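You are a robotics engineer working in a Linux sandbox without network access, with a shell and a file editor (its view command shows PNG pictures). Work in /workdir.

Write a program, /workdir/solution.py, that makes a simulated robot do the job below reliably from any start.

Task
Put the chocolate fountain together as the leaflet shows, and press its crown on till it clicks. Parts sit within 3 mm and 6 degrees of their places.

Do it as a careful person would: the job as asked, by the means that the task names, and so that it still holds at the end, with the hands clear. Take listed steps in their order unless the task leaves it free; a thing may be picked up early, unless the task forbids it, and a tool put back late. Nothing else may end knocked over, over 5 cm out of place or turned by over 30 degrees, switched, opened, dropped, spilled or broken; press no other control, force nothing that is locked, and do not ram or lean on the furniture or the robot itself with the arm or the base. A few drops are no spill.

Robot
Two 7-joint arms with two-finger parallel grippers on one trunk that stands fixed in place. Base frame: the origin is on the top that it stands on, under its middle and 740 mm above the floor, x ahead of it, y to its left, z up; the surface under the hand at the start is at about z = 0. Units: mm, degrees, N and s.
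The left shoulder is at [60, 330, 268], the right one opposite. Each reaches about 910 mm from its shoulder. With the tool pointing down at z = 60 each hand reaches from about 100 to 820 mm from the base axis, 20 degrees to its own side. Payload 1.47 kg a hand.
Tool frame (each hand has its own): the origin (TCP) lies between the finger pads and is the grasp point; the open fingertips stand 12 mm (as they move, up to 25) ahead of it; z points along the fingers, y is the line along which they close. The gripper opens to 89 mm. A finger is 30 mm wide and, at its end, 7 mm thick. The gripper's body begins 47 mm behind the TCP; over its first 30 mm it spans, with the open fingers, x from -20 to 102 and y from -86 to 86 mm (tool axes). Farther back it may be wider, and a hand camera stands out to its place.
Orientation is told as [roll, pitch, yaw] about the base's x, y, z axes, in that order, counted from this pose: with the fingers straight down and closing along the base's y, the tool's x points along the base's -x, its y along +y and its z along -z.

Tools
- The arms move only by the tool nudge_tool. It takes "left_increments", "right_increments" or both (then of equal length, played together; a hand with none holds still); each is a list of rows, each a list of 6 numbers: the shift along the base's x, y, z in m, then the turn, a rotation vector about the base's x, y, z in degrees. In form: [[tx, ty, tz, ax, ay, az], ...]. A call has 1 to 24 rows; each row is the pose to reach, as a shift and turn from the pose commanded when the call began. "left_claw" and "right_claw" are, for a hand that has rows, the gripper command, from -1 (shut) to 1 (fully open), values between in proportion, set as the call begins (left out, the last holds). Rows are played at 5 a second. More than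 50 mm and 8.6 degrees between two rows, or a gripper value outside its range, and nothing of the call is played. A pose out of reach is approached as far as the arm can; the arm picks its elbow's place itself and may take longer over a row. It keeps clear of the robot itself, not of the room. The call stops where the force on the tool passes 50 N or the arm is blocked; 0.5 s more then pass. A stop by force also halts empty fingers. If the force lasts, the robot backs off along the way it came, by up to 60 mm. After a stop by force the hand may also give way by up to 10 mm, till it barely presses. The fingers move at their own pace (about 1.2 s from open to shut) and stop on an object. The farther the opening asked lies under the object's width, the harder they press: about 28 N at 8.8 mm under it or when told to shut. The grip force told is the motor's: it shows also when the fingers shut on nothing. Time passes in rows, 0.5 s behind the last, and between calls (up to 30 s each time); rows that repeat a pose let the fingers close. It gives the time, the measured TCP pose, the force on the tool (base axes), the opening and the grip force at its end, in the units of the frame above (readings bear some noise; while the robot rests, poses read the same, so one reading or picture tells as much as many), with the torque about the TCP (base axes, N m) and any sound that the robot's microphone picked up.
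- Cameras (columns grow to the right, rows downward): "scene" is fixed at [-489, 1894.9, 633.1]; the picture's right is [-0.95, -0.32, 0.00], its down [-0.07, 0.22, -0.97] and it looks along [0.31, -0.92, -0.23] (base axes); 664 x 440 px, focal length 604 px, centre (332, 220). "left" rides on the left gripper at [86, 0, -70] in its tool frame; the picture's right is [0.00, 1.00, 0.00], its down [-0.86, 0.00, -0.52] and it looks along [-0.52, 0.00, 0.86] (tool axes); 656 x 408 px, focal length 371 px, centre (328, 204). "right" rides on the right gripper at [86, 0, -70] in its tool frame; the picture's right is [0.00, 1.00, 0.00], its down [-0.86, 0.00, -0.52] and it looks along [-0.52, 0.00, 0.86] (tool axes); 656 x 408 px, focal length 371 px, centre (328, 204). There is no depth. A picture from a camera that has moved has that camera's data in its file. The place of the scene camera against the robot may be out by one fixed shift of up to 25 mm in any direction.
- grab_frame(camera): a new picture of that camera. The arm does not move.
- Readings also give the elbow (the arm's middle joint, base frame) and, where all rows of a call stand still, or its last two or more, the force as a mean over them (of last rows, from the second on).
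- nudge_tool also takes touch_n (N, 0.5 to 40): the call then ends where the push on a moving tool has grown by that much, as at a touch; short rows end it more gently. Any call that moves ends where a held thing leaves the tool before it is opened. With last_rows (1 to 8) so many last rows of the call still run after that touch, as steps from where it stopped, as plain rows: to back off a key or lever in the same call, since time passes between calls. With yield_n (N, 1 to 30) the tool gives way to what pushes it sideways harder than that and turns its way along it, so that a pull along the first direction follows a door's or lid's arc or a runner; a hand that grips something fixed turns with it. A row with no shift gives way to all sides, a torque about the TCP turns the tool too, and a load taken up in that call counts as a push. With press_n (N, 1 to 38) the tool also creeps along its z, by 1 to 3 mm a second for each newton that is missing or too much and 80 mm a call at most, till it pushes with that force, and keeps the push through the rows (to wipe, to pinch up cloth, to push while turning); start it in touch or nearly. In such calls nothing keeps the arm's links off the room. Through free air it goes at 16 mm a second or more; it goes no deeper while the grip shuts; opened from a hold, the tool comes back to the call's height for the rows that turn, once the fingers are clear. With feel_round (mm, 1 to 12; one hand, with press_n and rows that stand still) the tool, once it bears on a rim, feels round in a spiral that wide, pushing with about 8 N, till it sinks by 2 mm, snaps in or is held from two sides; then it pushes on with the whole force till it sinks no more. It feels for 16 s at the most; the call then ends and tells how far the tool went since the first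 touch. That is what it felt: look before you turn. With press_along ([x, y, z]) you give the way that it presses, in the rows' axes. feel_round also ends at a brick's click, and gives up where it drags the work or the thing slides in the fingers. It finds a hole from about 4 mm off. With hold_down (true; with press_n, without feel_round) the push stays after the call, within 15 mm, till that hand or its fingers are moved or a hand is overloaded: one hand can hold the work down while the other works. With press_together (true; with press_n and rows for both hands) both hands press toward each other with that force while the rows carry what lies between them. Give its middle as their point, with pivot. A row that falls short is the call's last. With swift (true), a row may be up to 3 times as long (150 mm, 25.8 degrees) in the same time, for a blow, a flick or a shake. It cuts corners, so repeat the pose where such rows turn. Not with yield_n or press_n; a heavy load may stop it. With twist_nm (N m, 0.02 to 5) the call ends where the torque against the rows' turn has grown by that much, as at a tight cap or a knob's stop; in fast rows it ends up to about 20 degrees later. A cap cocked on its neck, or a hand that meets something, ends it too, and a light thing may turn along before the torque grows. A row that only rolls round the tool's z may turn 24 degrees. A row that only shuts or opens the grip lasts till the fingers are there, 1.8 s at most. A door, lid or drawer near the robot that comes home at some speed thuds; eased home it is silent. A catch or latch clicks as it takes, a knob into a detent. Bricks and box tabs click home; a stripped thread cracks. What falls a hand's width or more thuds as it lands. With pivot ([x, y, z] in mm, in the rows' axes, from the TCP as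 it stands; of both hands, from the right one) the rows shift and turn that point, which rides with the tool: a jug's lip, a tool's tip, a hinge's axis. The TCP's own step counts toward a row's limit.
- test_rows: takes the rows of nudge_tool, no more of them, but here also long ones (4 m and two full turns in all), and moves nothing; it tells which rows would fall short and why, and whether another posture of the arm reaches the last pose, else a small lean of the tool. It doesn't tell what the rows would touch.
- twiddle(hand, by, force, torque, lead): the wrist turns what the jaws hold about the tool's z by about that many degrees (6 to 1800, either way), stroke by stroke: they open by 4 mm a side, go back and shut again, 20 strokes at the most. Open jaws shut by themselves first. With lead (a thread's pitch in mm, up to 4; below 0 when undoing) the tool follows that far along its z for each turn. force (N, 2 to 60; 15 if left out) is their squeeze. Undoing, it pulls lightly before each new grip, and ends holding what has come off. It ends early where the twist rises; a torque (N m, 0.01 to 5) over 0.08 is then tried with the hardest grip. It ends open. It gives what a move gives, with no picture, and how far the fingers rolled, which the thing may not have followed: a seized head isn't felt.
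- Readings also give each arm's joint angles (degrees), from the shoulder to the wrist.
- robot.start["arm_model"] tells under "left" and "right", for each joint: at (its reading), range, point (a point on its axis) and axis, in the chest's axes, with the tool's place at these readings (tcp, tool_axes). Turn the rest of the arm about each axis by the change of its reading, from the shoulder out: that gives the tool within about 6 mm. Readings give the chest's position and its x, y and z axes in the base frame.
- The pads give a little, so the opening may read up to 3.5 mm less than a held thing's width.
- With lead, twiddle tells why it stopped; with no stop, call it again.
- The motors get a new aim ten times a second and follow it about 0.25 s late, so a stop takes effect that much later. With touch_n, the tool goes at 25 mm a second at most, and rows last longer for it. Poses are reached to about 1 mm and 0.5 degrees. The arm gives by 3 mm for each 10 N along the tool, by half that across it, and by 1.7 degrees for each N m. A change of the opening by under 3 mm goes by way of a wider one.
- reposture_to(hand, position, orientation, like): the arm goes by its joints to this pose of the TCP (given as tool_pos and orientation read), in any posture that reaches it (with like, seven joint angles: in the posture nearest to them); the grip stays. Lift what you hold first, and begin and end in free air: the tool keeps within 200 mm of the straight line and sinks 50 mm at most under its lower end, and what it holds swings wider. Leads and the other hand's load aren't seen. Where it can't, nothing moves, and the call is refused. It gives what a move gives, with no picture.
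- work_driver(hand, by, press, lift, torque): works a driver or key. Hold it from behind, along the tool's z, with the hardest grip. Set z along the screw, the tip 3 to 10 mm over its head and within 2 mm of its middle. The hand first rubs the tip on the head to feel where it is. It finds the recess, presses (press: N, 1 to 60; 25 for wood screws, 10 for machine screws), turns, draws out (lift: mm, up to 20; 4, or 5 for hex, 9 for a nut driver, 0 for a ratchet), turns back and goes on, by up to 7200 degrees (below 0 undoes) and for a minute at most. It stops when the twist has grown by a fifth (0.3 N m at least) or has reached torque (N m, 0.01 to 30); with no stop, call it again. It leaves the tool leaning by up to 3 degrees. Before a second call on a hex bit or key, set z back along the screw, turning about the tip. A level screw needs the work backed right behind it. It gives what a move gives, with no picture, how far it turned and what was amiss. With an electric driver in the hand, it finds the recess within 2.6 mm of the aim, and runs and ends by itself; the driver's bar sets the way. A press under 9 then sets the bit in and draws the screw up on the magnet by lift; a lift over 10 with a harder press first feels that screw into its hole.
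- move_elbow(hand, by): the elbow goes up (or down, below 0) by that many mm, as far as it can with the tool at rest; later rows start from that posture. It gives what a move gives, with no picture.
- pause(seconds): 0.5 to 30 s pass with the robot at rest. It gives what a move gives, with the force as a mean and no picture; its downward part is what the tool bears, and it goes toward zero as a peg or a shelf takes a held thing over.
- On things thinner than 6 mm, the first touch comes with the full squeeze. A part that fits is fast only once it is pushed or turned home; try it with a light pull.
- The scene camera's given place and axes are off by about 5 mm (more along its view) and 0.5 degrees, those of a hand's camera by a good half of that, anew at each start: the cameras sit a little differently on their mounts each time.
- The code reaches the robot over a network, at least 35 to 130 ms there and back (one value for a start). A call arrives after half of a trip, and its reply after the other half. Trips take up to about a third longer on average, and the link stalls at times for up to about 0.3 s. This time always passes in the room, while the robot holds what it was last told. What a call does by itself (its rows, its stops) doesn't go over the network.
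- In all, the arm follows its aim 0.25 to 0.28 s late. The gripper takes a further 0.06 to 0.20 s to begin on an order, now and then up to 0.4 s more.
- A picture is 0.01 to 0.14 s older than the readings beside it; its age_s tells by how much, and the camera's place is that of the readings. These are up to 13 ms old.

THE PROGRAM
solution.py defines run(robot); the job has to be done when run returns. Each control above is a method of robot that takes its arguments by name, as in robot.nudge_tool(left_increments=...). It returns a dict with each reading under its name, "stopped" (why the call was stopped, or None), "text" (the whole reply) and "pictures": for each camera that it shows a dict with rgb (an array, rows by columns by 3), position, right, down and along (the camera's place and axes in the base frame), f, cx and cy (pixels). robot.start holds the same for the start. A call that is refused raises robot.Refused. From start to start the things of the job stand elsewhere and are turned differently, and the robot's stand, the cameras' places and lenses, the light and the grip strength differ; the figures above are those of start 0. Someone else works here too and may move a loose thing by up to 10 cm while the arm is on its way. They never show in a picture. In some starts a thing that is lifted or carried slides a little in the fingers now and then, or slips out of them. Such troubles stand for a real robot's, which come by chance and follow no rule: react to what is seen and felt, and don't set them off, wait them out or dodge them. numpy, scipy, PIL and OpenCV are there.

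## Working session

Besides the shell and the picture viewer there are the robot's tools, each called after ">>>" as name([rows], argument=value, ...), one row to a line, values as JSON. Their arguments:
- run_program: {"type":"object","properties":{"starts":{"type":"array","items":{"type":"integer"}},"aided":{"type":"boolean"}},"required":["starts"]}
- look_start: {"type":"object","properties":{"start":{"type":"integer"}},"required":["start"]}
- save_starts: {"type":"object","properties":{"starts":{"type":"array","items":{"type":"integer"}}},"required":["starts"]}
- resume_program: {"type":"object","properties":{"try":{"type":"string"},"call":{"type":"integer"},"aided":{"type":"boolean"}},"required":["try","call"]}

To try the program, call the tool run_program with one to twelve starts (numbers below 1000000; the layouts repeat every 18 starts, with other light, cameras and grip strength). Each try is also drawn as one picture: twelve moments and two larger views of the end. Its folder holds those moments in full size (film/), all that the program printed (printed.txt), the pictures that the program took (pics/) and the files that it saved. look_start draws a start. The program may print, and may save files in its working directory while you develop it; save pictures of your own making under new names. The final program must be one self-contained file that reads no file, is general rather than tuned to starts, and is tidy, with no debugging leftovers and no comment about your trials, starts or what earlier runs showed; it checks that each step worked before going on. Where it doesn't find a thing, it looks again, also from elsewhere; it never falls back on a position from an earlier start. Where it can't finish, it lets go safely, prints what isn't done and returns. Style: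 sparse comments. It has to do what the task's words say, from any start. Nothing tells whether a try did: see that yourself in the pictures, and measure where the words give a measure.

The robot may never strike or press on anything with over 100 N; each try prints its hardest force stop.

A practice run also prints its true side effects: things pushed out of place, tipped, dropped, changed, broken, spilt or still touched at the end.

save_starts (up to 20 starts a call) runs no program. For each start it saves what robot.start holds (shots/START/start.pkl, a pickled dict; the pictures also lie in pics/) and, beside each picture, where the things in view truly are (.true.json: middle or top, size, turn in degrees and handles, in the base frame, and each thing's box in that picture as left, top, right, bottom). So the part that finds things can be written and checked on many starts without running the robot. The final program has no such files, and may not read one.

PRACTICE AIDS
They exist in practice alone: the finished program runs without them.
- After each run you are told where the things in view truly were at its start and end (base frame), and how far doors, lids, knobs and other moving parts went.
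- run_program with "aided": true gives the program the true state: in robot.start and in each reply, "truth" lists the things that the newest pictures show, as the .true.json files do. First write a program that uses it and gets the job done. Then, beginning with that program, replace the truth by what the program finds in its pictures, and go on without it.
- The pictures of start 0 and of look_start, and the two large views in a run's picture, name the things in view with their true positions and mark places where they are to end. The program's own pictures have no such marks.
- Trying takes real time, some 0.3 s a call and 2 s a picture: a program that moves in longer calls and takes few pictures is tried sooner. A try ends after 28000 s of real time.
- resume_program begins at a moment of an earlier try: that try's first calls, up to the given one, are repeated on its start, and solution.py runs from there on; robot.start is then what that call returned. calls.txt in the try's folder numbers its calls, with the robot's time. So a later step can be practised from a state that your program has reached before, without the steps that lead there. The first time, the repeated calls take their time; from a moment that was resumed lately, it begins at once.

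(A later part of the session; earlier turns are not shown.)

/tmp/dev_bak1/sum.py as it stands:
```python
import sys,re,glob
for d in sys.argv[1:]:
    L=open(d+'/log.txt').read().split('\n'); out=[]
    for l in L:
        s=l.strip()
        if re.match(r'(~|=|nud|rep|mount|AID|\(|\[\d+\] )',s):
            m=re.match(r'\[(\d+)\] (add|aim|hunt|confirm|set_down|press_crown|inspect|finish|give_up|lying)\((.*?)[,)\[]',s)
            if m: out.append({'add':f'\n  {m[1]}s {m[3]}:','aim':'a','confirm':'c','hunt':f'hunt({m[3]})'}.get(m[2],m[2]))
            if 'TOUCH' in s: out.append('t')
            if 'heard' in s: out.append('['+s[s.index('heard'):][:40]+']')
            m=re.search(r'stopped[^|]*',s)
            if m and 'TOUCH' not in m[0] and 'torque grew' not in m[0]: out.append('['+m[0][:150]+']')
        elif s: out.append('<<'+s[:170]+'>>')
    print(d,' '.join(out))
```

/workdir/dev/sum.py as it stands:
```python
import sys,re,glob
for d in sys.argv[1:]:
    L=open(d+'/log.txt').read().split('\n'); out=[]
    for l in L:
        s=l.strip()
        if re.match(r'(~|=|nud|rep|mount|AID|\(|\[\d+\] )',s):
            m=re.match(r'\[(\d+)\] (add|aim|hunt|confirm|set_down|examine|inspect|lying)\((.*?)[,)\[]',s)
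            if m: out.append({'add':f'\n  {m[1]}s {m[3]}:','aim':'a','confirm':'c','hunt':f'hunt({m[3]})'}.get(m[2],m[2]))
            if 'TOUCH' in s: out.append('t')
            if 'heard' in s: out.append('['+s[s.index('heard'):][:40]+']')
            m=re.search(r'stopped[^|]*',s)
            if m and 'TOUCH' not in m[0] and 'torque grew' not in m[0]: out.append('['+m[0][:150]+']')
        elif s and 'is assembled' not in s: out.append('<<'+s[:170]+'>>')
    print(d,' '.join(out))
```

```bash
cd /workdir; cat dev/p6_job.py
```

```text
# --------------------------------------------------------------------- job

class Hold:
    """A way to hold a part: its width there, the hand's lean, a point on the pads (tool x, and mm
    behind the fingertips), that point's height on the part, and the part's tilt when put down."""

    def __init__(self, width, lean, x, inset, height, landing=0):
        self.width, self.lean, self.height, self.landing = width, lean, height, landing
        self.opening = width + 26
        self.pad = np.array([x, 0, tip_reach(width) - inset])

    def tool(self, part, yaw):
        axes = attitude(yaw, self.lean)
        return part @ Pose(UP * self.height - axes @ self.pad, axes)


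# A part's foot is clear of the fountain at the height hover; its close fit begins at mouth.
# A part that none of its holds can take is first put down anew with its rescue hold.
# Leaning, the hand lets the column pass between its palm and its camera.
Step = collections.namedtuple("Step", "hover mouth holds rescue", defaults=[()])
STEPS = {
    "basin": Step(170, 73, [Hold(26, 0, 0, 0, 5.5)]),
    "auger": Step(125, 90, [Hold(10, 0, 0, 0, 128.5)],
                  [Hold(10, -88, 0, 4, 143), Hold(10, 78, 0, 4, 143), Hold(24, -85, 0, 4, 95),
                   Hold(24, -80, 0, 4, 55), Hold(24, 90, 0, 4, 45, 90)]),
    "column": Step(255, 74,
                   [Hold(34, 0, 0, 0, 115), Hold(34, -30, -2, 14, 133), Hold(34, -55, 0, 14, 133)],
                   [Hold(40, -80, 0, 10, 98), Hold(34, -80, 0, 9, 131), Hold(34, 74, 0, 8, 131),
                    Hold(46, -70, 0, 10, 66), Hold(52, 90, 0, 12, 25, 93)]),
    "large tier": Step(245, 122, [Hold(53, -42, -6, 2, 31)]),
    "medium tier": Step(245, 154, [Hold(47, -42, -6, 2, 31)]),
    "small tier": Step(245, 190, [Hold(41, -42, -6, 2, 31)]),
    "crown": Step(255, 206, [Hold(54, -44, -7, 9, 27.5), Hold(54, -76, 0, 12, 27.5, -78)],
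                  [Hold(42, 120, -8, 7, 7, 86), Hold(54, 78, 0, 12, 27.5, 78)]),
}
APPROACH = 80.0
PROBES = np.vstack([np.zeros(3), circle(1.2, 0, 5), circle(2.5, 0, 7)])


def levelled(part):
    """The part, straightened, and turned about its axis so that its y axis is level."""
    part = straightened(part)
    heading = np.degrees(np.arctan2(part.axes[1, 2], part.axes[0, 2]))
    return Pose(part.place, turn(2, heading) @ turn(1, part.tilt), part.name)


class Job(Finder):
    def __init__(self, robot):
        super().__init__(robot)
        self.anchors, self.origins = {}, {}
        self.measured, self.onlooker = False, False

    def mark(self):
        """The part by which the fountain is best found from above."""
        return "basin" if "basin" in self.stack else "base"

    def over_fountain(self, place, within=25):
        return np.linalg.norm((place - self.centre())[:2]) < within

    def seated(self, part):
        return (self.over_fountain(part.place, 5) and part.tilt < 5
                and part.place[2] < SEATS[part.name] + (8 if part.name == "auger" else 4.5)
                and (part.name != "crown" or self.clicked))

    def foot(self, hand):
        return self.held(hand).place[2]

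    # Taking a part

    def seat_entries(self, hand, load, hold):
        seat = SEATS[load.name]
        poses = [Pose(self.centre() + UP * seat, turn(2, yaw)) @ load.inverse() for yaw in YAWS]
        space = self.space(hand, hold.opening, self.stack, alone=True)
        return self.entries(hand, poses, STEPS[load.name].hover - seat, space, load.name == "auger")

    def bench_entries(self, hand, load, hold):
        """Entries to the free places on which a large enough part has stood."""
        size = np.hypot(load.shape.radius, load.shape.height / 2 * bool(hold.landing))
        spots = [laid(load.name, place, yaw, hold.landing) for name, place in self.origins.items()
                 for yaw in YAWS if name != "auger" and SHAPES[name].radius >= size]
        poses = [spot @ load.inverse() for spot in spots
                 if all(distance(spot, part) > spot.shape.radius + part.shape.radius
                        for part in self.parts.values() if part.name != load.name)]
        space = self.space(hand, hold.opening, [load.name], alone=True)
        return self.entries(hand, poses, APPROACH, space)

    def ways_to_take(self, part, holds, placing):
        """The cost, hand, hold and entries of each way to take a part and put it elsewhere."""
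        near = [part.name] + self.stack * bool(self.over_fountain(part.place))
        for hand, (rank, hold) in itertools.product(HANDS, enumerate(holds)):
            high, costs, passing = self.entries(hand, [hold.tool(part, yaw) for yaw in YAWS], APPROACH,
                                                self.space(hand, hold.opening, near, alone=True))
            if np.isfinite(costs).any():
                over, later, _ = placing(hand, hold.tool(part, 0).inverse() @ part, hold)
                costs = costs + (later + 0.5 * strain(high[:, None], over)).min(1, initial=np.inf)
                across = max(part.place[1] * (-1 if hand == "left" else 1), 0) / 150
                if np.isfinite(costs).any():
                    yield costs.min() + rank + across, hand, hold, (high, costs, passing)

    def reach_for(self, name):
        """Brings the best suited hand over a part, and returns that hand."""
        part, step = levelled(self.parts[name]), STEPS[name]
        holds = [] if name != "crown" and part.tilt > 45 else step.holds
        ways = (list(self.ways_to_take(part, holds, self.seat_entries))
                or list(self.ways_to_take(part, step.rescue, self.bench_entries)))
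        if not ways:
            self.forget(name)
            raise Trouble(f"no hand can take the {name} to the fountain")
        _, hand, self.holds[hand], entries = min(ways, key=lambda way: way[0])
        self.arrive(hand, *entries)
        self.set_fingers(hand, self.holds[hand].opening)
        return hand

    def grasp_pose(self, hand, name):
        """The tool pose for the hand's hold that is nearest to the tool's attitude."""
        part = levelled(self.parts[name])
        return self.holds[hand].tool(part, self.yaw(hand, part.axes))

    def take(self, name):
        shots, before = [], self.parts[name]
        hand = self.reach_for(name)
        hold = self.holds[hand]
        for allowed in (15, 5):
            shots.append(self.watch(hand, name))
            if distance(self.parts[name], before) > allowed:
                raise Trouble(f"the {name} has moved")
            before = self.parts[name]
            if len(shots) == 1:
                self.glide(hand, self.grasp_pose(hand, name).moved(UP * 40), 12)
        self.note(self.spot(shots, before, 2) or before)
        goal = self.grasp_pose(hand, name)
        if self.glide(hand, goal, 4, touch=5):
            if np.linalg.norm(self.tool(hand).place - goal.place) > 4:
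                self.doubt(name, f"the fingers met something on the way to the {name}")
            self.rise(hand, 1.0)
        there = self.spot([self.look(hand)], self.parts[name], 8)
        if there and distance(there, self.parts[name]) > 5:
            raise Trouble(f"the {name} has moved")
        self.set_fingers(hand, 0)
        if abs(self.gap(hand) - hold.width) > 4:
            self.doubt(name, f"the fingers missed the {name}")
        part = self.parts.pop(name)
        self.origins.setdefault(name, part.place)
        load = self.tool(hand).inverse() @ part
        self.anchors[hand] = self.loads[hand] = load.moved((0, -load.at(hold.height)[1], 0))
        self.check_load(hand, self.look(hand))
        above = STEPS[name].hover - self.foot(hand) if self.over_fountain(part.place) else APPROACH
        self.rise(hand, above, 12)
        return hand

    def doubt(self, name, trouble):
        """Gives up a grasp; the part is to be looked for afresh once the hand is clear."""
        self.recover()
        self.forget(name)
        raise Trouble(trouble)

    def check_load(self, hand, shot):
        """Measures how the part sits in the fingers, starting from how it was last known to."""
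        part, others = shot.tool @ self.anchors[hand], list(self.parts.values())
        y, axis, none = shot.tool.axes[:, 1], part.axes[:, 2], np.zeros(3)
        slides = grid((np.r_[np.cross(y, axis), none], 4, 0.8), (np.r_[axis, none], 14, 1.0),
                      (np.r_[none, y], 9, 1.0))
        guesses = search([shot], [part], others, slides, 4, part.local(shot.tool.at(15))[2])
        fits = [best_fit([shot], [guess], others, across=2.0, up=2.0, tilt=1.5)
                for guess in [part] + guesses]
        # The more a fit has the part turned in the fingers, the better it has to be.
        found, share, _ = max(fits, key=lambda f: evidence(f) / (1 + 0.06 * (part.inverse() @ f[0]).tilt))
        if share > SURE:
            self.loads[hand] = shot.tool.inverse() @ found
            if np.linalg.norm(found.place - part.place) > 3:
                self.anchors[hand] = self.loads[hand]

    # Fitting a part

    def carry(self, hand, place, pace=25.0, touch=None):
        """Moves the held part, upright, till its foot is at a place."""
        part = self.held(hand)
        upright = part.moved(spin=unit(np.cross(part.axes[:, 2], UP)) * part.tilt)
        return self.glide(hand, Pose(place, upright.axes) @ self.loads[hand].inverse(), pace, touch)

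    def inspect(self):
        """Measures the fountain from two sides with a free hand."""
        name, shots = self.mark(), []
        if name not in self.parts:
            self.hunt(name)
        hand = self.free_hand(self.centre())
        for distances in ((230, 300), (160, 220, 280)):
            before = self.parts[name]
            self.view(hand, self.centre() + UP * 70, distances, self.other_yaws(hand) if shots else YAWS)
            shots.append(self.watch(hand, name))
        if distance(self.parts[name], before) > 5:
            raise Trouble("the fountain has moved")
        self.note(self.spot(shots, self.parts[name], 2) or self.parts[name])
        self.measured = True

    def blind(self, hand):
        """Whether the hand's camera cannot see the fountain under the held part."""
        load = self.loads[hand]
        aside = np.hypot(*load.local(CAMERA.place)[:2])
        return (load.name == "basin" or load.name == "column" and aside < 25
                or self.holds[hand].lean < -60)

    def bring(self, hand):
        """Brings the held part over the fountain, with the other hand looking on if need be."""
        postures, costs, passing = self.seat_entries(hand, self.loads[hand], self.holds[hand])
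        self.onlooker |= self.blind(hand)
        if self.onlooker and np.isfinite(costs).any():
            needed = self.balls(hand, passing[np.argmin(costs + self.effort(hand, postures))])
            self.park(other(hand), needed, viewpoints(self.centre() + UP * 40, (330, 420), (10, 25)))
        self.arrive(hand, postures, costs, passing)

    def sight(self, shot):
        """Tells whether the fountain is seen, past the held part, where it was."""
        mark, others = self.parts["auger" if "column" in self.stack else "basin"], self.things()
        guesses = [mark] + search([shot], phases(mark), others, shifts(14, 0.7), 3)
        seen, share, count = best_fit([shot], guesses, others)
        return share > SURE and count > 30 and distance(seen, mark) < 5

    def look_on(self, hand):
        """Tells whether an idle hand sees the fountain where it was."""
        mark = self.parts[self.mark()]
        seen = self.spot([self.look(hand)], mark, 12)
        return seen and distance(seen, mark) < 7

    def aim(self, hand):
        """Measures the held part, checks the fountain under it, and lines the two up."""
        name = self.loads[hand].name
        for _ in range(5):
            shot = self.look(hand)
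            self.check_load(hand, shot)
            there = not self.blind(hand) and self.sight(shot)
            if not (there or self.onlooker and self.look_on(other(hand))):
                self.measured, self.onlooker = False, True
                raise Trouble("the fountain is not seen where it was")
            part = self.held(hand)
            if self.over_fountain(part.place, 2) and part.tilt < 1.5:
                return
            self.carry(hand, self.centre() + UP * (STEPS[name].hover - 10), 6)
        raise Trouble(f"the {name} cannot be lined up")

    def insert(self, hand):
        """Lowers the held part onto its seat, feeling round where it catches."""
        name = self.loads[hand].name
        step, seat = STEPS[name], SEATS[name]
        for count, probes in enumerate((PROBES[:6], PROBES[:6], PROBES)):
            way = -1 if count % 2 else 1
            self.aim(hand)
            if name == "auger":
                self.swivel(hand, -55 * way)
            caught = self.carry(hand, self.centre() + UP * (step.mouth + 8), 4, touch=4)
            for probe in probes:
                if caught:
                    self.rise(hand, 3)
                height = self.foot(hand) if caught else step.mouth + 5
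                self.carry(hand, self.centre() + probe + UP * height, 3)
                caught = self.carry(hand, self.centre() + probe + UP * (seat - 4), 3, touch=3)
                engaging = name == "auger" and self.foot(hand) < step.mouth + 2
                if engaging:
                    self.engage(hand, way)
                for force in (7, 10, 12):
                    if seat + 2.5 < self.foot(hand) < step.mouth - 3:
                        self.press(hand, seat - 4, force)
                # A part that has slid down in the fingers is lower than it seems.
                if seat + 4 <= self.foot(hand) < seat + 16:
                    self.check_load(hand, self.look(hand))
                if self.foot(hand) < seat + 4:
                    return
                if engaging:
                    break
            self.rise(hand, step.hover - 10 - self.foot(hand), 10)
        self.measured = False
        raise Trouble(f"the {name} does not go on")

    def press(self, hand, height, force, pace=2.0):
        """Pushes the held part straight down, till its foot is at a height or the force is felt."""
        self.glide(hand, self.tool(hand).moved(UP * (height - self.foot(hand))), pace, force)

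    def swivel(self, hand, angle, pace=5.0, **options):
        """Turns the held part about its upright axis."""
        pivot = self.held(hand).place - self.tool(hand).place
        count = int(abs(angle) / pace) + 1
        rows = [(0, 0, 0, 0, 0, angle * k / count) for k in range(1, count + 1)]
        return self.nudge(hand, rows, pivot=pivot.tolist(), **options)

    def engage(self, hand, way):
        """Turns the auger on the drive till its socket takes the square."""
        for _ in range(2):
            if self.swivel(hand, way * 55, 3.0, press_n=4, twist_nm=0.08):
                break
        if self.foot(hand) < STEPS["auger"].mouth - 3:
            self.swivel(hand, -way * 8, 3.0)

    def release(self, hand):
        part = self.held(hand)
        del self.loads[hand]
        self.parts[part.name] = part
        self.set_fingers(hand, self.holds[hand].opening)
        near = [p for p in self.parts.values() if np.linalg.norm((p.place - part.place)[:2]) < 30]
        top = max(p.at(p.shape.height)[2] for p in near)
        self.rise(hand, top + 60 - self.tool(hand).place[2], 15)

    def click(self, hand):
        for force in (10, 15, 20):
            if not self.clicked:
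                self.press(hand, self.foot(hand) - 6, force, 0.7)
        if not self.clicked:
            raise Trouble("the crown does not click")

    def set_down(self, hand):
        """Puts the held part down on a free place; it is to be looked for afresh there."""
        part, hold = self.held(hand), self.holds[hand]
        facing = part.moved(spin=part.axes[:, 2] * self.yaw(hand, part.axes))
        self.arrive(hand, *self.bench_entries(hand, self.tool(hand).inverse() @ facing, hold))
        self.check_load(hand, self.look(hand))
        if not hold.landing:
            self.carry(hand, self.held(hand).place - UP * 10, 5, touch=4)
        for height, pace in ((20, 10), (-10, 2)):
            self.glide(hand, self.tool(hand).moved(UP * (height - self.held(hand).bottom)), pace, 3)
        self.release(hand)
        self.forget(part.name)

    # The whole job

    def find_again(self, name):
        """Looks for a lost part, first on the fountain if it was lost there."""
        near = name in self.last_seen and self.over_fountain(self.last_seen[name], 120)
        found = near and self.examine(name)
        if found:
            self.note(found)
        else:
            self.hunt(name)

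    def add(self, name):
        """One attempt at putting a part on the fountain."""
        if not self.measured:
            self.inspect()
        if name not in [part.name for part in self.things()]:
            self.find_again(name)
        if self.loads or not self.seated(self.parts[name]):
            hand = next(iter(self.loads), None) or self.take(name)
            if self.holds[hand] in STEPS[name].rescue:
                self.set_down(hand)
                raise Trouble(f"the {name} had to be put down anew")
            self.bring(hand)
            self.insert(hand)
            if name == "crown":
                self.click(hand)
            self.release(hand)
            seen = self.on_fountain([self.look(hand)], name)
            if not (seen and self.seated(seen)):
                self.forget(name)
                self.measured = False
                raise Trouble(f"the {name} is not seen on its seat")
            self.note(seen)
        # The auger has play; any other part tells where the fountain's axis is.
        shift = (self.parts[name].middle - self.centre()) * (0.0 if name == "auger" else 0.5)
        self.stack.append(name)
        self.note(self.parts["base"].moved(shift))
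        self.onlooker = False

    def recover(self, unload=False):
        """Lets things come to rest and lifts the hands clear, emptying them if asked."""
        with contextlib.suppress(Trouble):
            self.call("pause", seconds=2)
        for hand in HANDS:
            with contextlib.suppress(Trouble):
                if hand not in self.loads and self.reading[hand + "_grasp_force"] > 5:
                    self.set_fingers(hand, self.holds[hand].opening)
                self.back_off(hand)
        for hand in list(self.loads) * unload:
            with contextlib.suppress(Trouble):
                self.set_down(hand)

    def persist(self, step, *arguments):
        for attempt in range(1, 13):
            try:
                return step(*arguments)
            except Trouble as trouble:
                print(f"Trying again: {trouble}.")
                self.recover(unload=attempt % 4 == 0)
        raise Hopeless("too many attempts failed")

    def assemble(self):
        self.persist(self.survey)
        for name in STEPS:
            self.persist(self.add, name)

    def withdraw(self):
        """Lets go of anything still held, and takes the hands away from the fountain."""
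        if self.loads:
            self.recover(unload=True)
        for hand in list(self.loads):
            with contextlib.suppress(Trouble):
                self.press(hand, -10, 4, 5.0)
                self.release(hand)
        for hand in HANDS if "base" in self.parts else ():
            room = beads(self.centre(), self.centre() + UP * 220, 60, 0.4)
            with contextlib.suppress(Trouble):
                if self.crowding(hand, None, room)[0] > 0.5:
                    self.park(hand, room)


def run(robot):
    job = Job(robot)
    try:
        job.assemble()
        print("The fountain is assembled and its crown has clicked.")
    except Hopeless as reason:
        missing = [name for name in STEPS if name not in job.stack]
        print(f"Not done, since {reason}. Not fitted: {', '.join(missing)}.")
    job.withdraw()
```

```bash
cd /workdir; cat dev/p4_cell.py dev/p5_find.py
```

```text
# ------------------------------------------------------------------- robot

YAWS = range(0, 360, 15)
# Places for an idle left hand; the right hand's are their mirror images.
PARKING = [(330, 340, 380), (360, 200, 420), (260, 520, 380), (280, 300, 520), (380, 280, 270),
           (380, 430, 270)]


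def other(hand):
    return HANDS[hand == "left"]


def viewpoints(point, distances, leans, yaws=YAWS):
    """Tool poses whose camera looks at the point."""
    facing = [attitude(yaw, lean) for yaw in yaws for lean in leans]
    return [Pose(point - axes @ CAMERA.at(d), axes) for axes in facing for d in distances]


def strain(a, b):
    """How hard the way from one posture to another is; most so if the wrist has to flip."""
    return np.abs(a - b).max(-1) / 150 + 5.0 * (a[..., 5] * b[..., 5] < 0)


def ranked(postures, costs, count=6):
    """The cheapest postures that differ clearly from each other."""
    best = []
    for i in np.argsort(costs):
        if len(best) == count or not np.isfinite(costs[i]):
            break
        if all(np.abs(postures[i] - q).max() > 20 for q in best):
            best.append(postures[i])
    return best


class Cell:
    """The robot, and what it knows of the bench."""

    def __init__(self, robot):
        self.robot, self.reading = robot, robot.start
        self.arms = {hand: Arm(hand, robot.start) for hand in HANDS}
        self.mounts = {hand: np.zeros(6) for hand in HANDS}
        self.loads, self.holds, self.parts, self.last_seen = {}, {}, {}, {}
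        self.stack = ["base"]
        self.balked = {hand: [] for hand in HANDS}
        self.spots = set()
        self.clicked = False
        self.rng = np.random.default_rng(0)

    def tool(self, hand):
        angles = Rotation.from_euler("xyz", self.reading[hand + "_orientation"], degrees=True)
        return Pose(self.reading[hand + "_tool_pos"], angles.as_matrix() @ TOOL_DOWN)

    def joints(self, hand):
        return np.array(self.reading[hand + "_joint angles"], float)

    def gap(self, hand):
        return self.reading[hand + "_finger_gap"]

    def held(self, hand):
        return self.tool(hand) @ self.loads[hand]

    def things(self):
        return [*self.parts.values(), *(self.held(hand) for hand in self.loads)]

    def resting(self, name, place=(0, 0)):
        """A part upright at a place, in the fountain or else on the bench or a tray."""
        height = SEATS[name] if name in self.stack else 8 if name == "auger" else 2
        return Pose((*place[:2], height), None, name)

    def on_tool(self, hand):
        balls = hand_balls(self.gap(hand))
        return np.vstack([balls, cover(self.loads[hand])]) if hand in self.loads else balls

    def balls(self, hand, postures=None, on_tool=None):
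        centres, radii = self.arms[hand].balls(self.joints(hand) if postures is None else postures,
                                               self.on_tool(hand) if on_tool is None else on_tool)
        return np.c_[centres.reshape(-1, 3), np.tile(radii, len(centres))]

    def space(self, hand, gap=None, near=(), alone=False):
        """The room for an arm as it is; or, with a gap, for its bare hand at work on some parts."""
        standing = [(*drum, name in near) for name, part in self.parts.items()
                    for drum in drums(part)]
        # A part whose place is not known may be anywhere.
        for name in set(SHAPES) - {part.name for part in self.things()}:
            standing.append((0, 0, 2000, self.resting(name).place[2] + SHAPES[name].height, 0))
        self.spots |= {tuple(part.middle[:2].round(-1)) for part in self.parts.values()}
        others = self.balls(other(hand))
        return Space(self.arms[hand], self.on_tool(hand) if gap is None else hand_balls(gap),
                     standing, others[:TRUNK_BALLS] if alone else others, self.spots)

    def call(self, control, **arguments):
        """Runs a control, and tells why it was stopped, if it was."""
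        self.reading = getattr(self.robot, control)(**arguments)
        for sound in re.findall(r"snap|click|pop", "".join(re.findall("heard.*", self.reading["text"]))):
            self.clicked = sound != "pop"
        for hand, load in list(self.loads.items()):
            self.last_seen[load.name] = self.held(hand).middle
            if self.gap(hand) < self.holds[hand].width - 6:
                del self.loads[hand]
                raise Trouble(f"the {load.name} slipped out of the fingers")
        return self.reading["stopped"]

    def nudge(self, hand, rows, **options):
        rows = [[*(row[:3] / 1000).tolist(), *row[3:].tolist()] for row in np.array(rows, float)]
        return self.call("nudge_tool", **{hand + "_increments": rows}, **options)

    def glide(self, hand, goal, pace=25.0, touch=None):
        """Moves the tool straight to a pose, pace mm a row. Tells whether a touch ended it."""
        while True:
            tool = self.tool(hand)
            way = np.r_[goal.place - tool.place, to_vector(goal.axes @ tool.axes.T)]
            count = int(max(np.linalg.norm(way[:3]) / pace, np.linalg.norm(way[3:]) / 5)) + 1
            rows = [way * k / count for k in range(1, min(count, 23) + 1)]
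            if self.nudge(hand, rows + rows[-1:], **({"touch_n": touch} if touch else {})):
                if touch:
                    return True
                raise Trouble(f"the {hand} hand was stopped")
            if np.linalg.norm(self.tool(hand).place - tool.place - rows[-1][:3]) > 7:
                self.balked[hand].append(self.joints(hand))
                raise Trouble(f"the {hand} hand fell short")
            if count <= 23:
                return False

    def rise(self, hand, by, pace=25.0):
        self.glide(hand, self.tool(hand).moved(UP * by), pace)

    def back_off(self, hand):
        """Lifts a hand straight up till it is clear of the parts, as far as its arm allows."""
        arm, space, tool, q, by = self.arms[hand], self.space(hand), self.tool(hand), self.joints(hand), 0
        while by < 240 and space.gaps(q)[0, [0, 3, 4]].min() < 25:
            q = arm.follow(q, tool.place + UP * (by + 20), tool.axes, 1)[0, 0]
            if arm.slack(q) < 5:
                break
            by += 20
        if by:
            self.rise(hand, by, 12)

    def set_fingers(self, hand, gap):
        self.nudge(hand, np.zeros((7, 6)), **{hand + "_claw": min(gap / 44.5 - 1, 1.0)})

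    def look(self, hand):
        picture = self.robot.grab_frame(camera=hand)["pictures"][hand]
        robot = [self.balls(h, on_tool=hand_balls(self.gap(h))) for h in HANDS]
        return Shot(picture, self.tool(hand), self.mounts[hand], np.vstack(robot + [MAST]))

    def postures(self, hand, poses):
        found = [self.arms[hand].postures(pose.place, pose.axes, 12.0) for pose in poses]
        return np.vstack([np.zeros((0, 7))] + found)

    def effort(self, hand, postures):
        return strain(postures, self.joints(hand)) * (1.0 if hand in self.loads else 0.5)

    def swing(self, hand, q, halvings=3):
        """Moves an arm's joints to a posture, in shorter moves where a long one is refused."""
        place, axes = self.arms[hand].tool(q)
        angles = Rotation.from_matrix(axes[0] @ TOOL_DOWN).as_euler("xyz", degrees=True)
        try:
            if self.call("reposture_to", hand=hand, position=place[0].tolist(),
                         orientation=angles.tolist(), like=q.tolist()):
                raise Trouble(f"the {hand} arm was stopped on its way")
        except self.robot.Refused:
            if not halvings:
                raise
            for goal in ((self.joints(hand) + q) / 2, q):
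                self.swing(hand, goal, halvings - 1)

    def travel(self, hand, postures, costs):
        """Takes an arm to the cheapest of the postures that it finds a way to."""
        goals = ranked(postures, costs + self.effort(hand, postures))
        for tilt, goal in itertools.product((25, 110) if hand in self.loads else (180,), goals):
            route = self.space(hand).route(self.joints(hand), goal, self.rng, tilt)
            if route:
                with contextlib.suppress(self.robot.Refused):
                    for q in route:
                        self.swing(hand, q)
                    return
        raise NoWay(f"the {hand} arm finds no way")

    def go(self, hand, poses):
        """Takes the tool to any of the poses, with the other arm making room if it must."""
        postures = self.postures(hand, poses)
        costs = self.space(hand, alone=True).cost(postures)
        self.arrive(hand, postures, costs)

    def arrive(self, hand, postures, costs, passing=None):
        if not np.isfinite(costs).any():
            raise NoWay(f"the {hand} hand cannot get there")
        best = np.argmin(costs + self.effort(hand, postures))
        needed = self.balls(hand, postures[best] if passing is None else passing[best])
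        if self.crowding(other(hand), None, needed)[0] > 0.5:
            self.park(other(hand), needed)
        space = self.space(hand)
        costs = costs + 0.5 * space.cost(postures)
        if passing is not None:
            room = space.gaps(passing.reshape(-1, 7))[:, 4].reshape(len(costs), -1).min(1)
            costs = costs + np.maximum(MARGINS[4] - room, 0)
        try:
            self.travel(hand, postures, costs)
        except NoWay:
            self.park(other(hand), np.vstack([needed, self.balls(hand)]))
            self.travel(hand, postures, costs)

    def crowding(self, hand, postures, needed):
        """How much an arm, in these postures, is in the way of some spheres."""
        centres, radii = self.arms[hand].balls(self.joints(hand) if postures is None else postures,
                                               self.on_tool(hand))
        gaps = np.concatenate([apart(c, radii[TRUNK_BALLS:], needed[::2, :3], needed[::2, 3]) for c
                               in np.array_split(centres[:, TRUNK_BALLS:], len(centres) // 100 + 1)])
        return (np.maximum(130 - gaps, 0) / 60) ** 2

    def park(self, hand, needed, poses=None):
        """Takes an arm out of the way of some spheres."""
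        side = 1 if hand == "left" else -1
        facing = self.loads[hand].axes.T if hand in self.loads else attitude(0, -15)
        poses = poses or [Pose((x, side * y, z), turn(2, yaw) @ facing)
                          for yaw in YAWS[::3] for x, y, z in PARKING]
        postures = self.postures(hand, poses)
        costs = self.space(hand).cost(postures)
        postures, costs = postures[np.argsort(costs)[:300]], np.sort(costs)[:300]
        self.travel(hand, postures, costs + 2 * self.crowding(hand, postures, needed))

    def entries(self, hand, poses, depth, space, twist=False):
        """Postures from which the tool can go straight down by depth to one of the poses,
        their costs, and the postures passed."""
        arm = self.arms[hand]
        low = self.postures(hand, poses)
        costs = space.cost(low)
        low = low[np.argsort(costs)[:min(100, np.isfinite(costs).sum())]]
        if not len(low):
            return low, np.zeros(0), low
        place, axes = arm.tool(low)
        way = np.concatenate([low[:, None], arm.follow(low, place + UP * depth, axes)], 1)
        high = way[:, -1]
        # Joints that turn fast for the tool's way mark a posture that is close to singular.
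        haste = np.abs(np.diff(way, axis=1)).max((1, 2)) * (way.shape[1] - 1) / depth
        for angle in (-60, 60) if twist else ():
            way = np.concatenate([way, arm.follow(low, place, turn(2, angle) @ axes, 3)], 1)
        costs = space.cost(way.reshape(-1, 7)).reshape(len(low), -1).mean(1)
        for q in self.balked[hand]:
            costs += 10 * np.exp(-(np.abs(way - q).max(2).min(1) / 25) ** 2)
        return high, costs + (np.maximum(haste - 0.2, 0) / 0.15) ** 2, way[:, ::2]


# ----------------------------------------------------------------- finding

# Large parts come first: once found, they no longer pass for smaller ones.
FIND_ORDER = ["basin", "base", "large tier", "medium tier", "small tier", "column", "auger", "crown"]
SURVEY = [("right", 300, -330, range(150, 211, 15)), ("left", 250, 100, range(75, 121, 15)),
          ("left", 300, 350, range(165, 211, 15)), ("right", 250, -110, range(240, 286, 15))]
SWEEP = [(200, 300), (200, -300), (330, 0), (170, -500), (170, 500), (400, 300), (400, -330),
         (130, -140), (130, 140)]
# Beyond this x, what looks like a part is more likely a drawing on the leaflet.
LEAFLET = 495


def distance(a, b):
    """How far two parts are apart as seen from above."""
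    return np.linalg.norm((a.middle - b.middle)[:2])


def alike(a, b):
    return distance(a, b) < 25 and a.axes[:, 2] @ b.axes[:, 2] > 0.8


class Finder(Cell):
    """Keeps track of where the parts are."""

    def __init__(self, robot):
        super().__init__(robot)
        self.rests = {}

    def centre(self):
        return self.parts["base"].place

    def free_hand(self, place):
        hand = HANDS[int(place[1] < 40)]
        return other(hand) if hand in self.loads else hand

    def yaw(self, hand, axes=np.eye(3)):
        facing = axes.T @ self.tool(hand).axes[:, 1]
        return np.degrees(np.arctan2(-facing[0], facing[1]))

    def view(self, hand, point, distances, yaws=YAWS, leans=(-31, -15)):
        self.go(hand, viewpoints(np.array(point, float), distances, leans, yaws))
        if self.gap(hand) < 85 and np.isfinite(self.space(hand, 89).cost(self.joints(hand))[0]):
            self.set_fingers(hand, 89)

    def other_yaws(self, hand):
        return [yaw for yaw in YAWS if abs(wrap(yaw - self.yaw(hand))) > 55]

    def note(self, part):
        """Notes where a part is. The parts of the fountain go together."""
        for name in self.stack if part.name in self.stack else ():
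            self.parts[name] = self.resting(name, part.place)
        if part.name not in self.stack:
            self.parts[part.name] = part

    def forget(self, name):
        for lost in self.stack if name in self.stack else [name]:
            self.last_seen[lost] = self.parts.pop(lost).middle

    def measure(self, shots, part, reach=10):
        """Fits a part that is within reach of a pose. Returns what fit does."""
        step = max(1.5 * min(shot.scale(part.middle) for shot in shots), reach / 30)
        others, loose = self.things(), part.name not in self.stack
        rough = search(shots, phases(part), others, shifts(reach, step))
        guesses = search(shots, rough, others, shifts(4, 0.67, 2.0 * loose), 3)
        return best_fit(shots, guesses, others, up=2.0 * loose, tilt=1.2 * loose)

    def measure_askew(self, shots, part):
        """Fits a part that may lean on something, such as the rim of a tray."""
        others, half = self.things(), part.shape.height / 2
        step = 160 / np.hypot(part.shape.radius, half)
        spins = shifts(5, 1)[:, :3]
        trials = [grounded(trial.moved(spin=part.axes @ spin * step, pivot=half))
                  for spin in spins[np.linalg.norm(spins, axis=1) < 5.1] for trial in phases(part, 120)]
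        guesses = [search(shots, phases(rough), others, shifts(2.1, 0.7, 4))[0]
                   for rough in search(shots, trials, others, shifts(15, 1.5), 8)]
        return best_fit(shots, guesses, others, up=3.0, tilt=step)

    def spot(self, shots, part, reach):
        """The part as measured near a pose, resting as it is known to, or None if it is not there."""
        if part.name not in self.stack:
            rest = self.rests.get(part.name, self.resting(part.name))
            part = rest.moved((part.middle - rest.middle) * [1, 1, 0])
        found, share, count = self.measure(shots, part, reach)
        return found if share > SURE and count > 30 else None

    def candidates(self, shots, name, fallen=False):
        """Where the pictures may show a part: its weight, pose and whether it is plain to see."""
        group = self.stack if name in self.stack else [name]
        known = [part for part in self.things() if part.name not in group]
        taken = [(0, 0, 55)] + [(*arm.shoulder[:2], 60) for arm in self.arms.values()]
        taken += [(*p.place[:2], p.shape.radius) for p in self.parts.values() if p.name not in group]
        guesses = likely_places(shots, self.resting(name), known, taken, 16)
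        guesses += [(part, 0) for part in (fallen_places(shots[-1], name, known, 8) if fallen else ())]
        found = []
        for guess, merit in guesses:
            part, share, count = self.measure(shots, guess, 4)
            weight = (share - CHANCE) * np.sqrt(count) * (0.4 if part.middle[0] > LEAFLET else 1.0)
            if share > 0.3 and count > 25:
                found.append((weight, part, merit > 0.36 and weight > 2.5))
        return sorted(found, key=lambda f: -f[0])

    def confirm(self, part, fallen):
        """Looks closely, from two sides, at what may be a part. Returns it if it is one."""
        hand, shots, guesses = self.free_hand(part.middle), [], [part]
        measure = self.measure_askew if fallen else self.measure
        for _ in range(2):
            try:
                self.view(hand, part.middle, (210, 260, 320), self.other_yaws(hand) if shots else YAWS,
                          (-60, -5))
            except NoWay:
                try:
                    self.view(hand, part.middle, (210, 290, 380), YAWS, (-45, -31, -15, 15, 30))
                except NoWay:
                    return None
            shots.append(self.look(hand))
            if len(shots) == 1:
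                guesses += [guess for _, guess, _ in self.candidates(shots, part.name, fallen)[:3]]
            fits = [measure(shots, guess) for guess in guesses]
            part, share, count = max(fits, key=lambda f: (f[1] - CHANCE) * np.sqrt(f[2]))
            if share < SURE - 0.03 or count < 60:
                return None
        needed = (SURE if part.shape.flight else 0.45) + 0.05 * fallen
        return part if share > needed + 0.1 * (part.middle[0] > LEAFLET) else None

    def sweep(self, name):
        """Pictures of where a part was last seen, then of the whole bench."""
        last = [self.last_seen[name][:2]] * 2 if name in self.last_seen else []
        for x, y in last + SWEEP:
            hand = self.free_hand((x, y))
            try:
                self.view(hand, (x, y, 0), (420, 480), self.other_yaws(hand), (-50, -12))
            except NoWay:
                continue
            yield self.look(hand)

    def hunt(self, name, shots=()):
        """Looks for a part, from more and more places, till it is found."""
        fallen = name in self.last_seen and name not in self.stack
        refuted, seen = [], list(shots)
        for shot in itertools.chain([None] * bool(shots), self.sweep(name)):
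            seen += [shot] * bool(shot)
            fresh = [(part, plain) for weight, part, plain in self.candidates(seen, name, fallen)
                     if weight > 0.6 * (len(seen) < 7) and sum(alike(part, r) for r in refuted)
                     < 1 + (weight > 2)]
            for part, plain in fresh[:2]:
                found = part if plain and not fallen else self.confirm(part, fallen)
                if found:
                    self.rests[name] = straightened(found) if fallen else self.resting(name)
                    return self.note(found)
                refuted.append(part)
        raise Hopeless(f"the {name} is nowhere to be seen")

    def survey(self):
        shots = []
        for hand in HANDS:
            self.set_fingers(hand, 89)
        for hand, x, y, yaws in SURVEY:
            self.view(hand, (x, y, 0), [440], yaws, [-31])
            shots.append(self.look(hand))
        for mount in self.mounts.values():
            find_mount([shot for shot in shots if shot.mount is mount])
        for name in FIND_ORDER[:5]:
            for _, part, plain in self.candidates(shots, name)[:1]:
                if plain:
                    self.note(part)
        for part in calibrate(shots, list(self.parts.values()), (4, 3, 2, 1.5)):
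            self.note(part)
        for name in FIND_ORDER:
            if name not in self.parts:
                self.hunt(name, shots)

    def watch(self, hand, name):
        """Looks at a part till it is seen to stand still. Returns the last picture."""
        earlier, misses = [], 0
        for _ in range(8):
            shot = self.look(hand)
            seen = self.spot([shot], self.parts[name], 25)
            for _, guess, _ in [] if seen else self.candidates([shot], name)[:2]:
                seen = seen or distance(guess, self.parts[name]) < 130 and self.spot([shot], guess, 4)
            if seen:
                self.note(seen)
                if any(distance(seen, before) < 1.5 for before in earlier):
                    return shot
                earlier.append(seen)
            misses += not seen
            if misses == 3:
                break
            self.call("pause", seconds=0.5)
        self.forget(name)
        raise Trouble(f"the {name} is not where it was")

    def on_fountain(self, shots, name):
        """The part as seen on the fountain's axis, on its seat or stuck higher up, or None."""
        seated, others = Pose(self.centre() + UP * SEATS[name], None, name), self.things()
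        best, most = None, SURE
        for height in [0] + list(range(12, 90 if "tier" in name else 30, 12)) * (name != "crown"):
            guesses = search(shots, phases(seated.moved(UP * height)), others,
                             shifts(3, 1, 6 if height else 2), 2)
            found, share, count = best_fit(shots, guesses, others, across=3.0, up=2.0, tilt=3.0)
            if share > most and count > 30:
                best, most = found, share * (1.0 if height else 1.1)
        return best

    def examine(self, name):
        """Looks for a part on the fountain from two sides."""
        hand, shots = self.free_hand(self.centre()), []
        for _ in range(2):
            self.view(hand, self.centre() + UP * (SEATS[name] + SHAPES[name].height / 2),
                      (220, 270, 320), self.other_yaws(hand), (-55, -8, 5))
            shots.append(self.look(hand))
        return self.on_fountain(shots, name)
```

>>> resume_program(try="019_start115", call=482, aided=true)

```text
start 115: the program ran to its end; ended at 884 s after 76 calls; force stops 0; side effects: none; picture: runs/022_start115/film.png
truly, at the start (base frame, mm): fountain base middle [145.0, -170.0, 45.0], turned 58.0 degrees; fountain basin middle [356.0, 92.0, 23.0], turned 87.0 degrees; auger middle [220.0, 18.0, 81.0], turned 87.0 degrees; fountain column middle [219.0, 117.0, 77.0], turned -79.0 degrees; large tier middle [379.0, -169.0, 19.0], turned 48.0 degrees; medium tier middle [275.0, -509.0, 23.0], turned 90.0 degrees; small tier middle [262.0, -387.0, 23.0], turned 90.0 degrees; fountain crown middle [385.0, -558.0, 18.0], turned 33.0 degrees; fountain leaflet middle [600.0, -150.0, 133.0], turned -91.0 degrees; basin tray middle [315.0, 89.0, 12.0],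 turned -93.0 degrees; tier tray middle [343.0, -457.0, 6.0], turned -90.0 degrees; green t-shirt middle [611.0, 217.0, 32.0]; orange t-shirt middle [618.0, -603.0, 36.0]
truly, at the end (base frame, mm): fountain base middle [145.0, -170.0, 45.0], turned 58.0 degrees; fountain basin middle [145.0, -171.0, 75.0], turned 57.0 degrees; auger middle [145.0, -170.0, 147.0], turned 55.0 degrees; fountain column middle [144.0, -171.0, 133.0], turned -56.0 degrees; large tier middle [144.0, -170.0, 109.0], turned 146.0 degrees; medium tier middle [276.0, -510.0, 23.0], turned 94.0 degrees; small tier middle [144.0, -170.0, 171.0], turned -177.0 degrees; fountain crown middle [144.0, -171.0, 210.0], turned 101.0 degrees; fountain leaflet middle [600.0, -150.0, 133.0], turned -91.0 degrees
Trying again: the crown had to be put down anew.
```

```bash
cd /workdir; cat runs/019_start115/printed.txt; python dev/sum.py runs/019_start115 | head -40; grep -n -i "medium\|small" runs/019_start115/log.txt | head -80
```

```text
Trying again: the fountain is not seen where it was.
Trying again: the large tier does not go on.
Trying again: the crown slipped out of the fingers.
Trying again: the crown slipped out of the fingers.
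Trying again: the crown slipped out of the fingers.
Trying again: the crown is not where it was.
Not done, since the crown is nowhere to be seen. Not fitted: crown.
runs/019_start115 hunt(column) c hunt(auger) c hunt(crown) c 
  50s basin: inspect a t t t t 
  106s auger: a t t 
  148s column: a t 
  189s large tier: a t t t t t t t t t t t t t t t t t t t t t t t t a <<>> Trying again: the fountain is not seen where it was.>> 
  277s large tier: inspect a t t t t t t t a t t t t t t t a t t t t t t t t t t t t t t <<>> Trying again: the large tier does not go on.>> 
  400s large tier: a t t t t t t t t t t t t t t t t t t t t t t a t t t t t t t t t t t t t t t t t t t t t t t t a t 
  532s medium tier: a t t t 
  578s small tier: a t 
  616s crown: [stopped in row 8 (right hand): the held thing left the tool] <<>> Trying again: the crown slipped out of the fingers.>> 
  638s crown: hunt(crown) c [stopped in row 8 (right hand): the held thing left the tool] <<>> Trying again: the crown slipped out of the fingers.>> 
  664s crown: hunt(crown) c [stopped (right hand): the held thing left the tool] <<>> Trying again: the crown slipped out of the fingers.>> 
  692s crown: hunt(crown) c c <<>> Trying again: the crown is not where it was.>> 
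  717s crown: hunt(crown) c c c c <<>> Not done, since the crown is nowhere to be seen. Not fitted: crown.>> <<cpu 110>>
14:  [15] candidates(.,medium tier)
15:    = medium tier[272.2, -505.7, 2.9]t0.5! medium tier[529.3, -241.0, -0.3]t0.1 true [275.0, -509.0, 23.0]
16:  [15] candidates(.,small tier)
17:    = small tier[259.1, -383.8, 3.5]t0.4! small tier[533.6, -242.7, 1.1]t0.2 true [262.0, -387.0, 23.0]
497:[532] add(medium tier)
498:  [532] take(medium tier)
499:    [532] reach_for(medium tier)
502:    [542] watch(right,medium tier)
503:      ~watch #74 medium tier[277.3, -509.6, 4.0]t0.5 share 0.83 n 306 err [ 2.2 -0.5 -0. ] tilt 0 yaw 90.0
504:      ~watch #75 medium tier[277.3, -509.6, 4.0]t0.5 share 0.83 n 306 err [ 2.1 -0.5 -0. ] tilt 0 yaw 90.0
506:    [545] watch(right,medium tier)
507:      ~watch #76 medium tier[276.8, -509.4, 4.0]t0.5 share 0.82 n 374 err [ 1.6 -0.4 -0. ] tilt 0 yaw 90.0
508:      ~watch #77 medium tier[276.8, -509.4, 4.0]t0.5 share 0.82 n 374 err [ 1.7 -0.3  0. ] tilt 0 yaw 90.0
509:    ~take #77 medium tier[277.0, -509.4, 4.0]t0.5 share 0.77 n 681 err [ 1.8 -0.4 -0. ] tilt 0 yaw 90.0
511:    ~take #78 medium tier[276.1, -509.4, 3.8]t0.2 share 0.75 n 419 err [ 1.1 -0.3 -0.2] tilt 0 yaw 90.0
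513:    ~load #79 medium tier[276.3, -510.4, 3.9]t0.3 share 0.78 n 367 err [ 0.2 -0.3 -0.1] tilt 0 yaw 91.0
522:      ~load #80 medium tier[144.6, -170.6, 242.9]t0.9 share 0.68 n 357 err [-0.5  0.1 -0.1] tilt 1 yaw 168.0
532:  [578] on_fountain(.,medium tier)
533:    = medium tier[145.1, -167.8, 121.9]t0.8
534:[578] add(small tier)
535:  [578] take(small tier)
536:    [578] reach_for(small tier)
540:    [585] watch(right,small tier)
541:      ~watch #82 small tier[263.7, -388.0, 4.5]t0.3 share 0.76 n 345 err [ 1.7 -0.9  0.5] tilt 0 yaw 91.0
542:      ~watch #83 small tier[263.7, -388.0, 4.5]t0.3 share 0.77 n 345 err [ 1.7 -0.9  0.5] tilt 0 yaw 91.0
544:    [588] watch(right,small tier)
545:      ~watch #84 small tier[263.3, -387.9, 4.5]t0.4 share 0.75 n 419 err [ 1.2 -0.9  0.5] tilt 0 yaw 91.0
546:      ~watch #85 small tier[263.3, -387.9, 4.4]t0.5 share 0.74 n 419 err [ 1.1 -0.8  0.4] tilt 0 yaw 91.0
547:    ~take #85 small tier[263.5, -388.0, 4.3]t0.5 share 0.71 n 763 err [ 1.3 -0.9  0.3] tilt 0 yaw 91.0
549:    ~take #86 small tier[263.1, -387.8, 4.1]t0.8 share 0.72 n 540 err [ 0.8 -0.7  0.1] tilt 0 yaw 91.0
551:    ~load #87 small tier[263.0, -389.2, 4.0]t0.9 share 0.67 n 412 err [ 0.7 -0.  -0. ] tilt 0 yaw 91.0
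558:      ~load #88 small tier[143.2, -168.2, 244.9]t1.5 share 0.72 n 413 err [0.4 1.2 0.9] tilt 2 yaw -175.0
566:  [616] on_fountain(.,small tier)
567:    = small tier[144.3, -168.9, 152.2]t0.2
```

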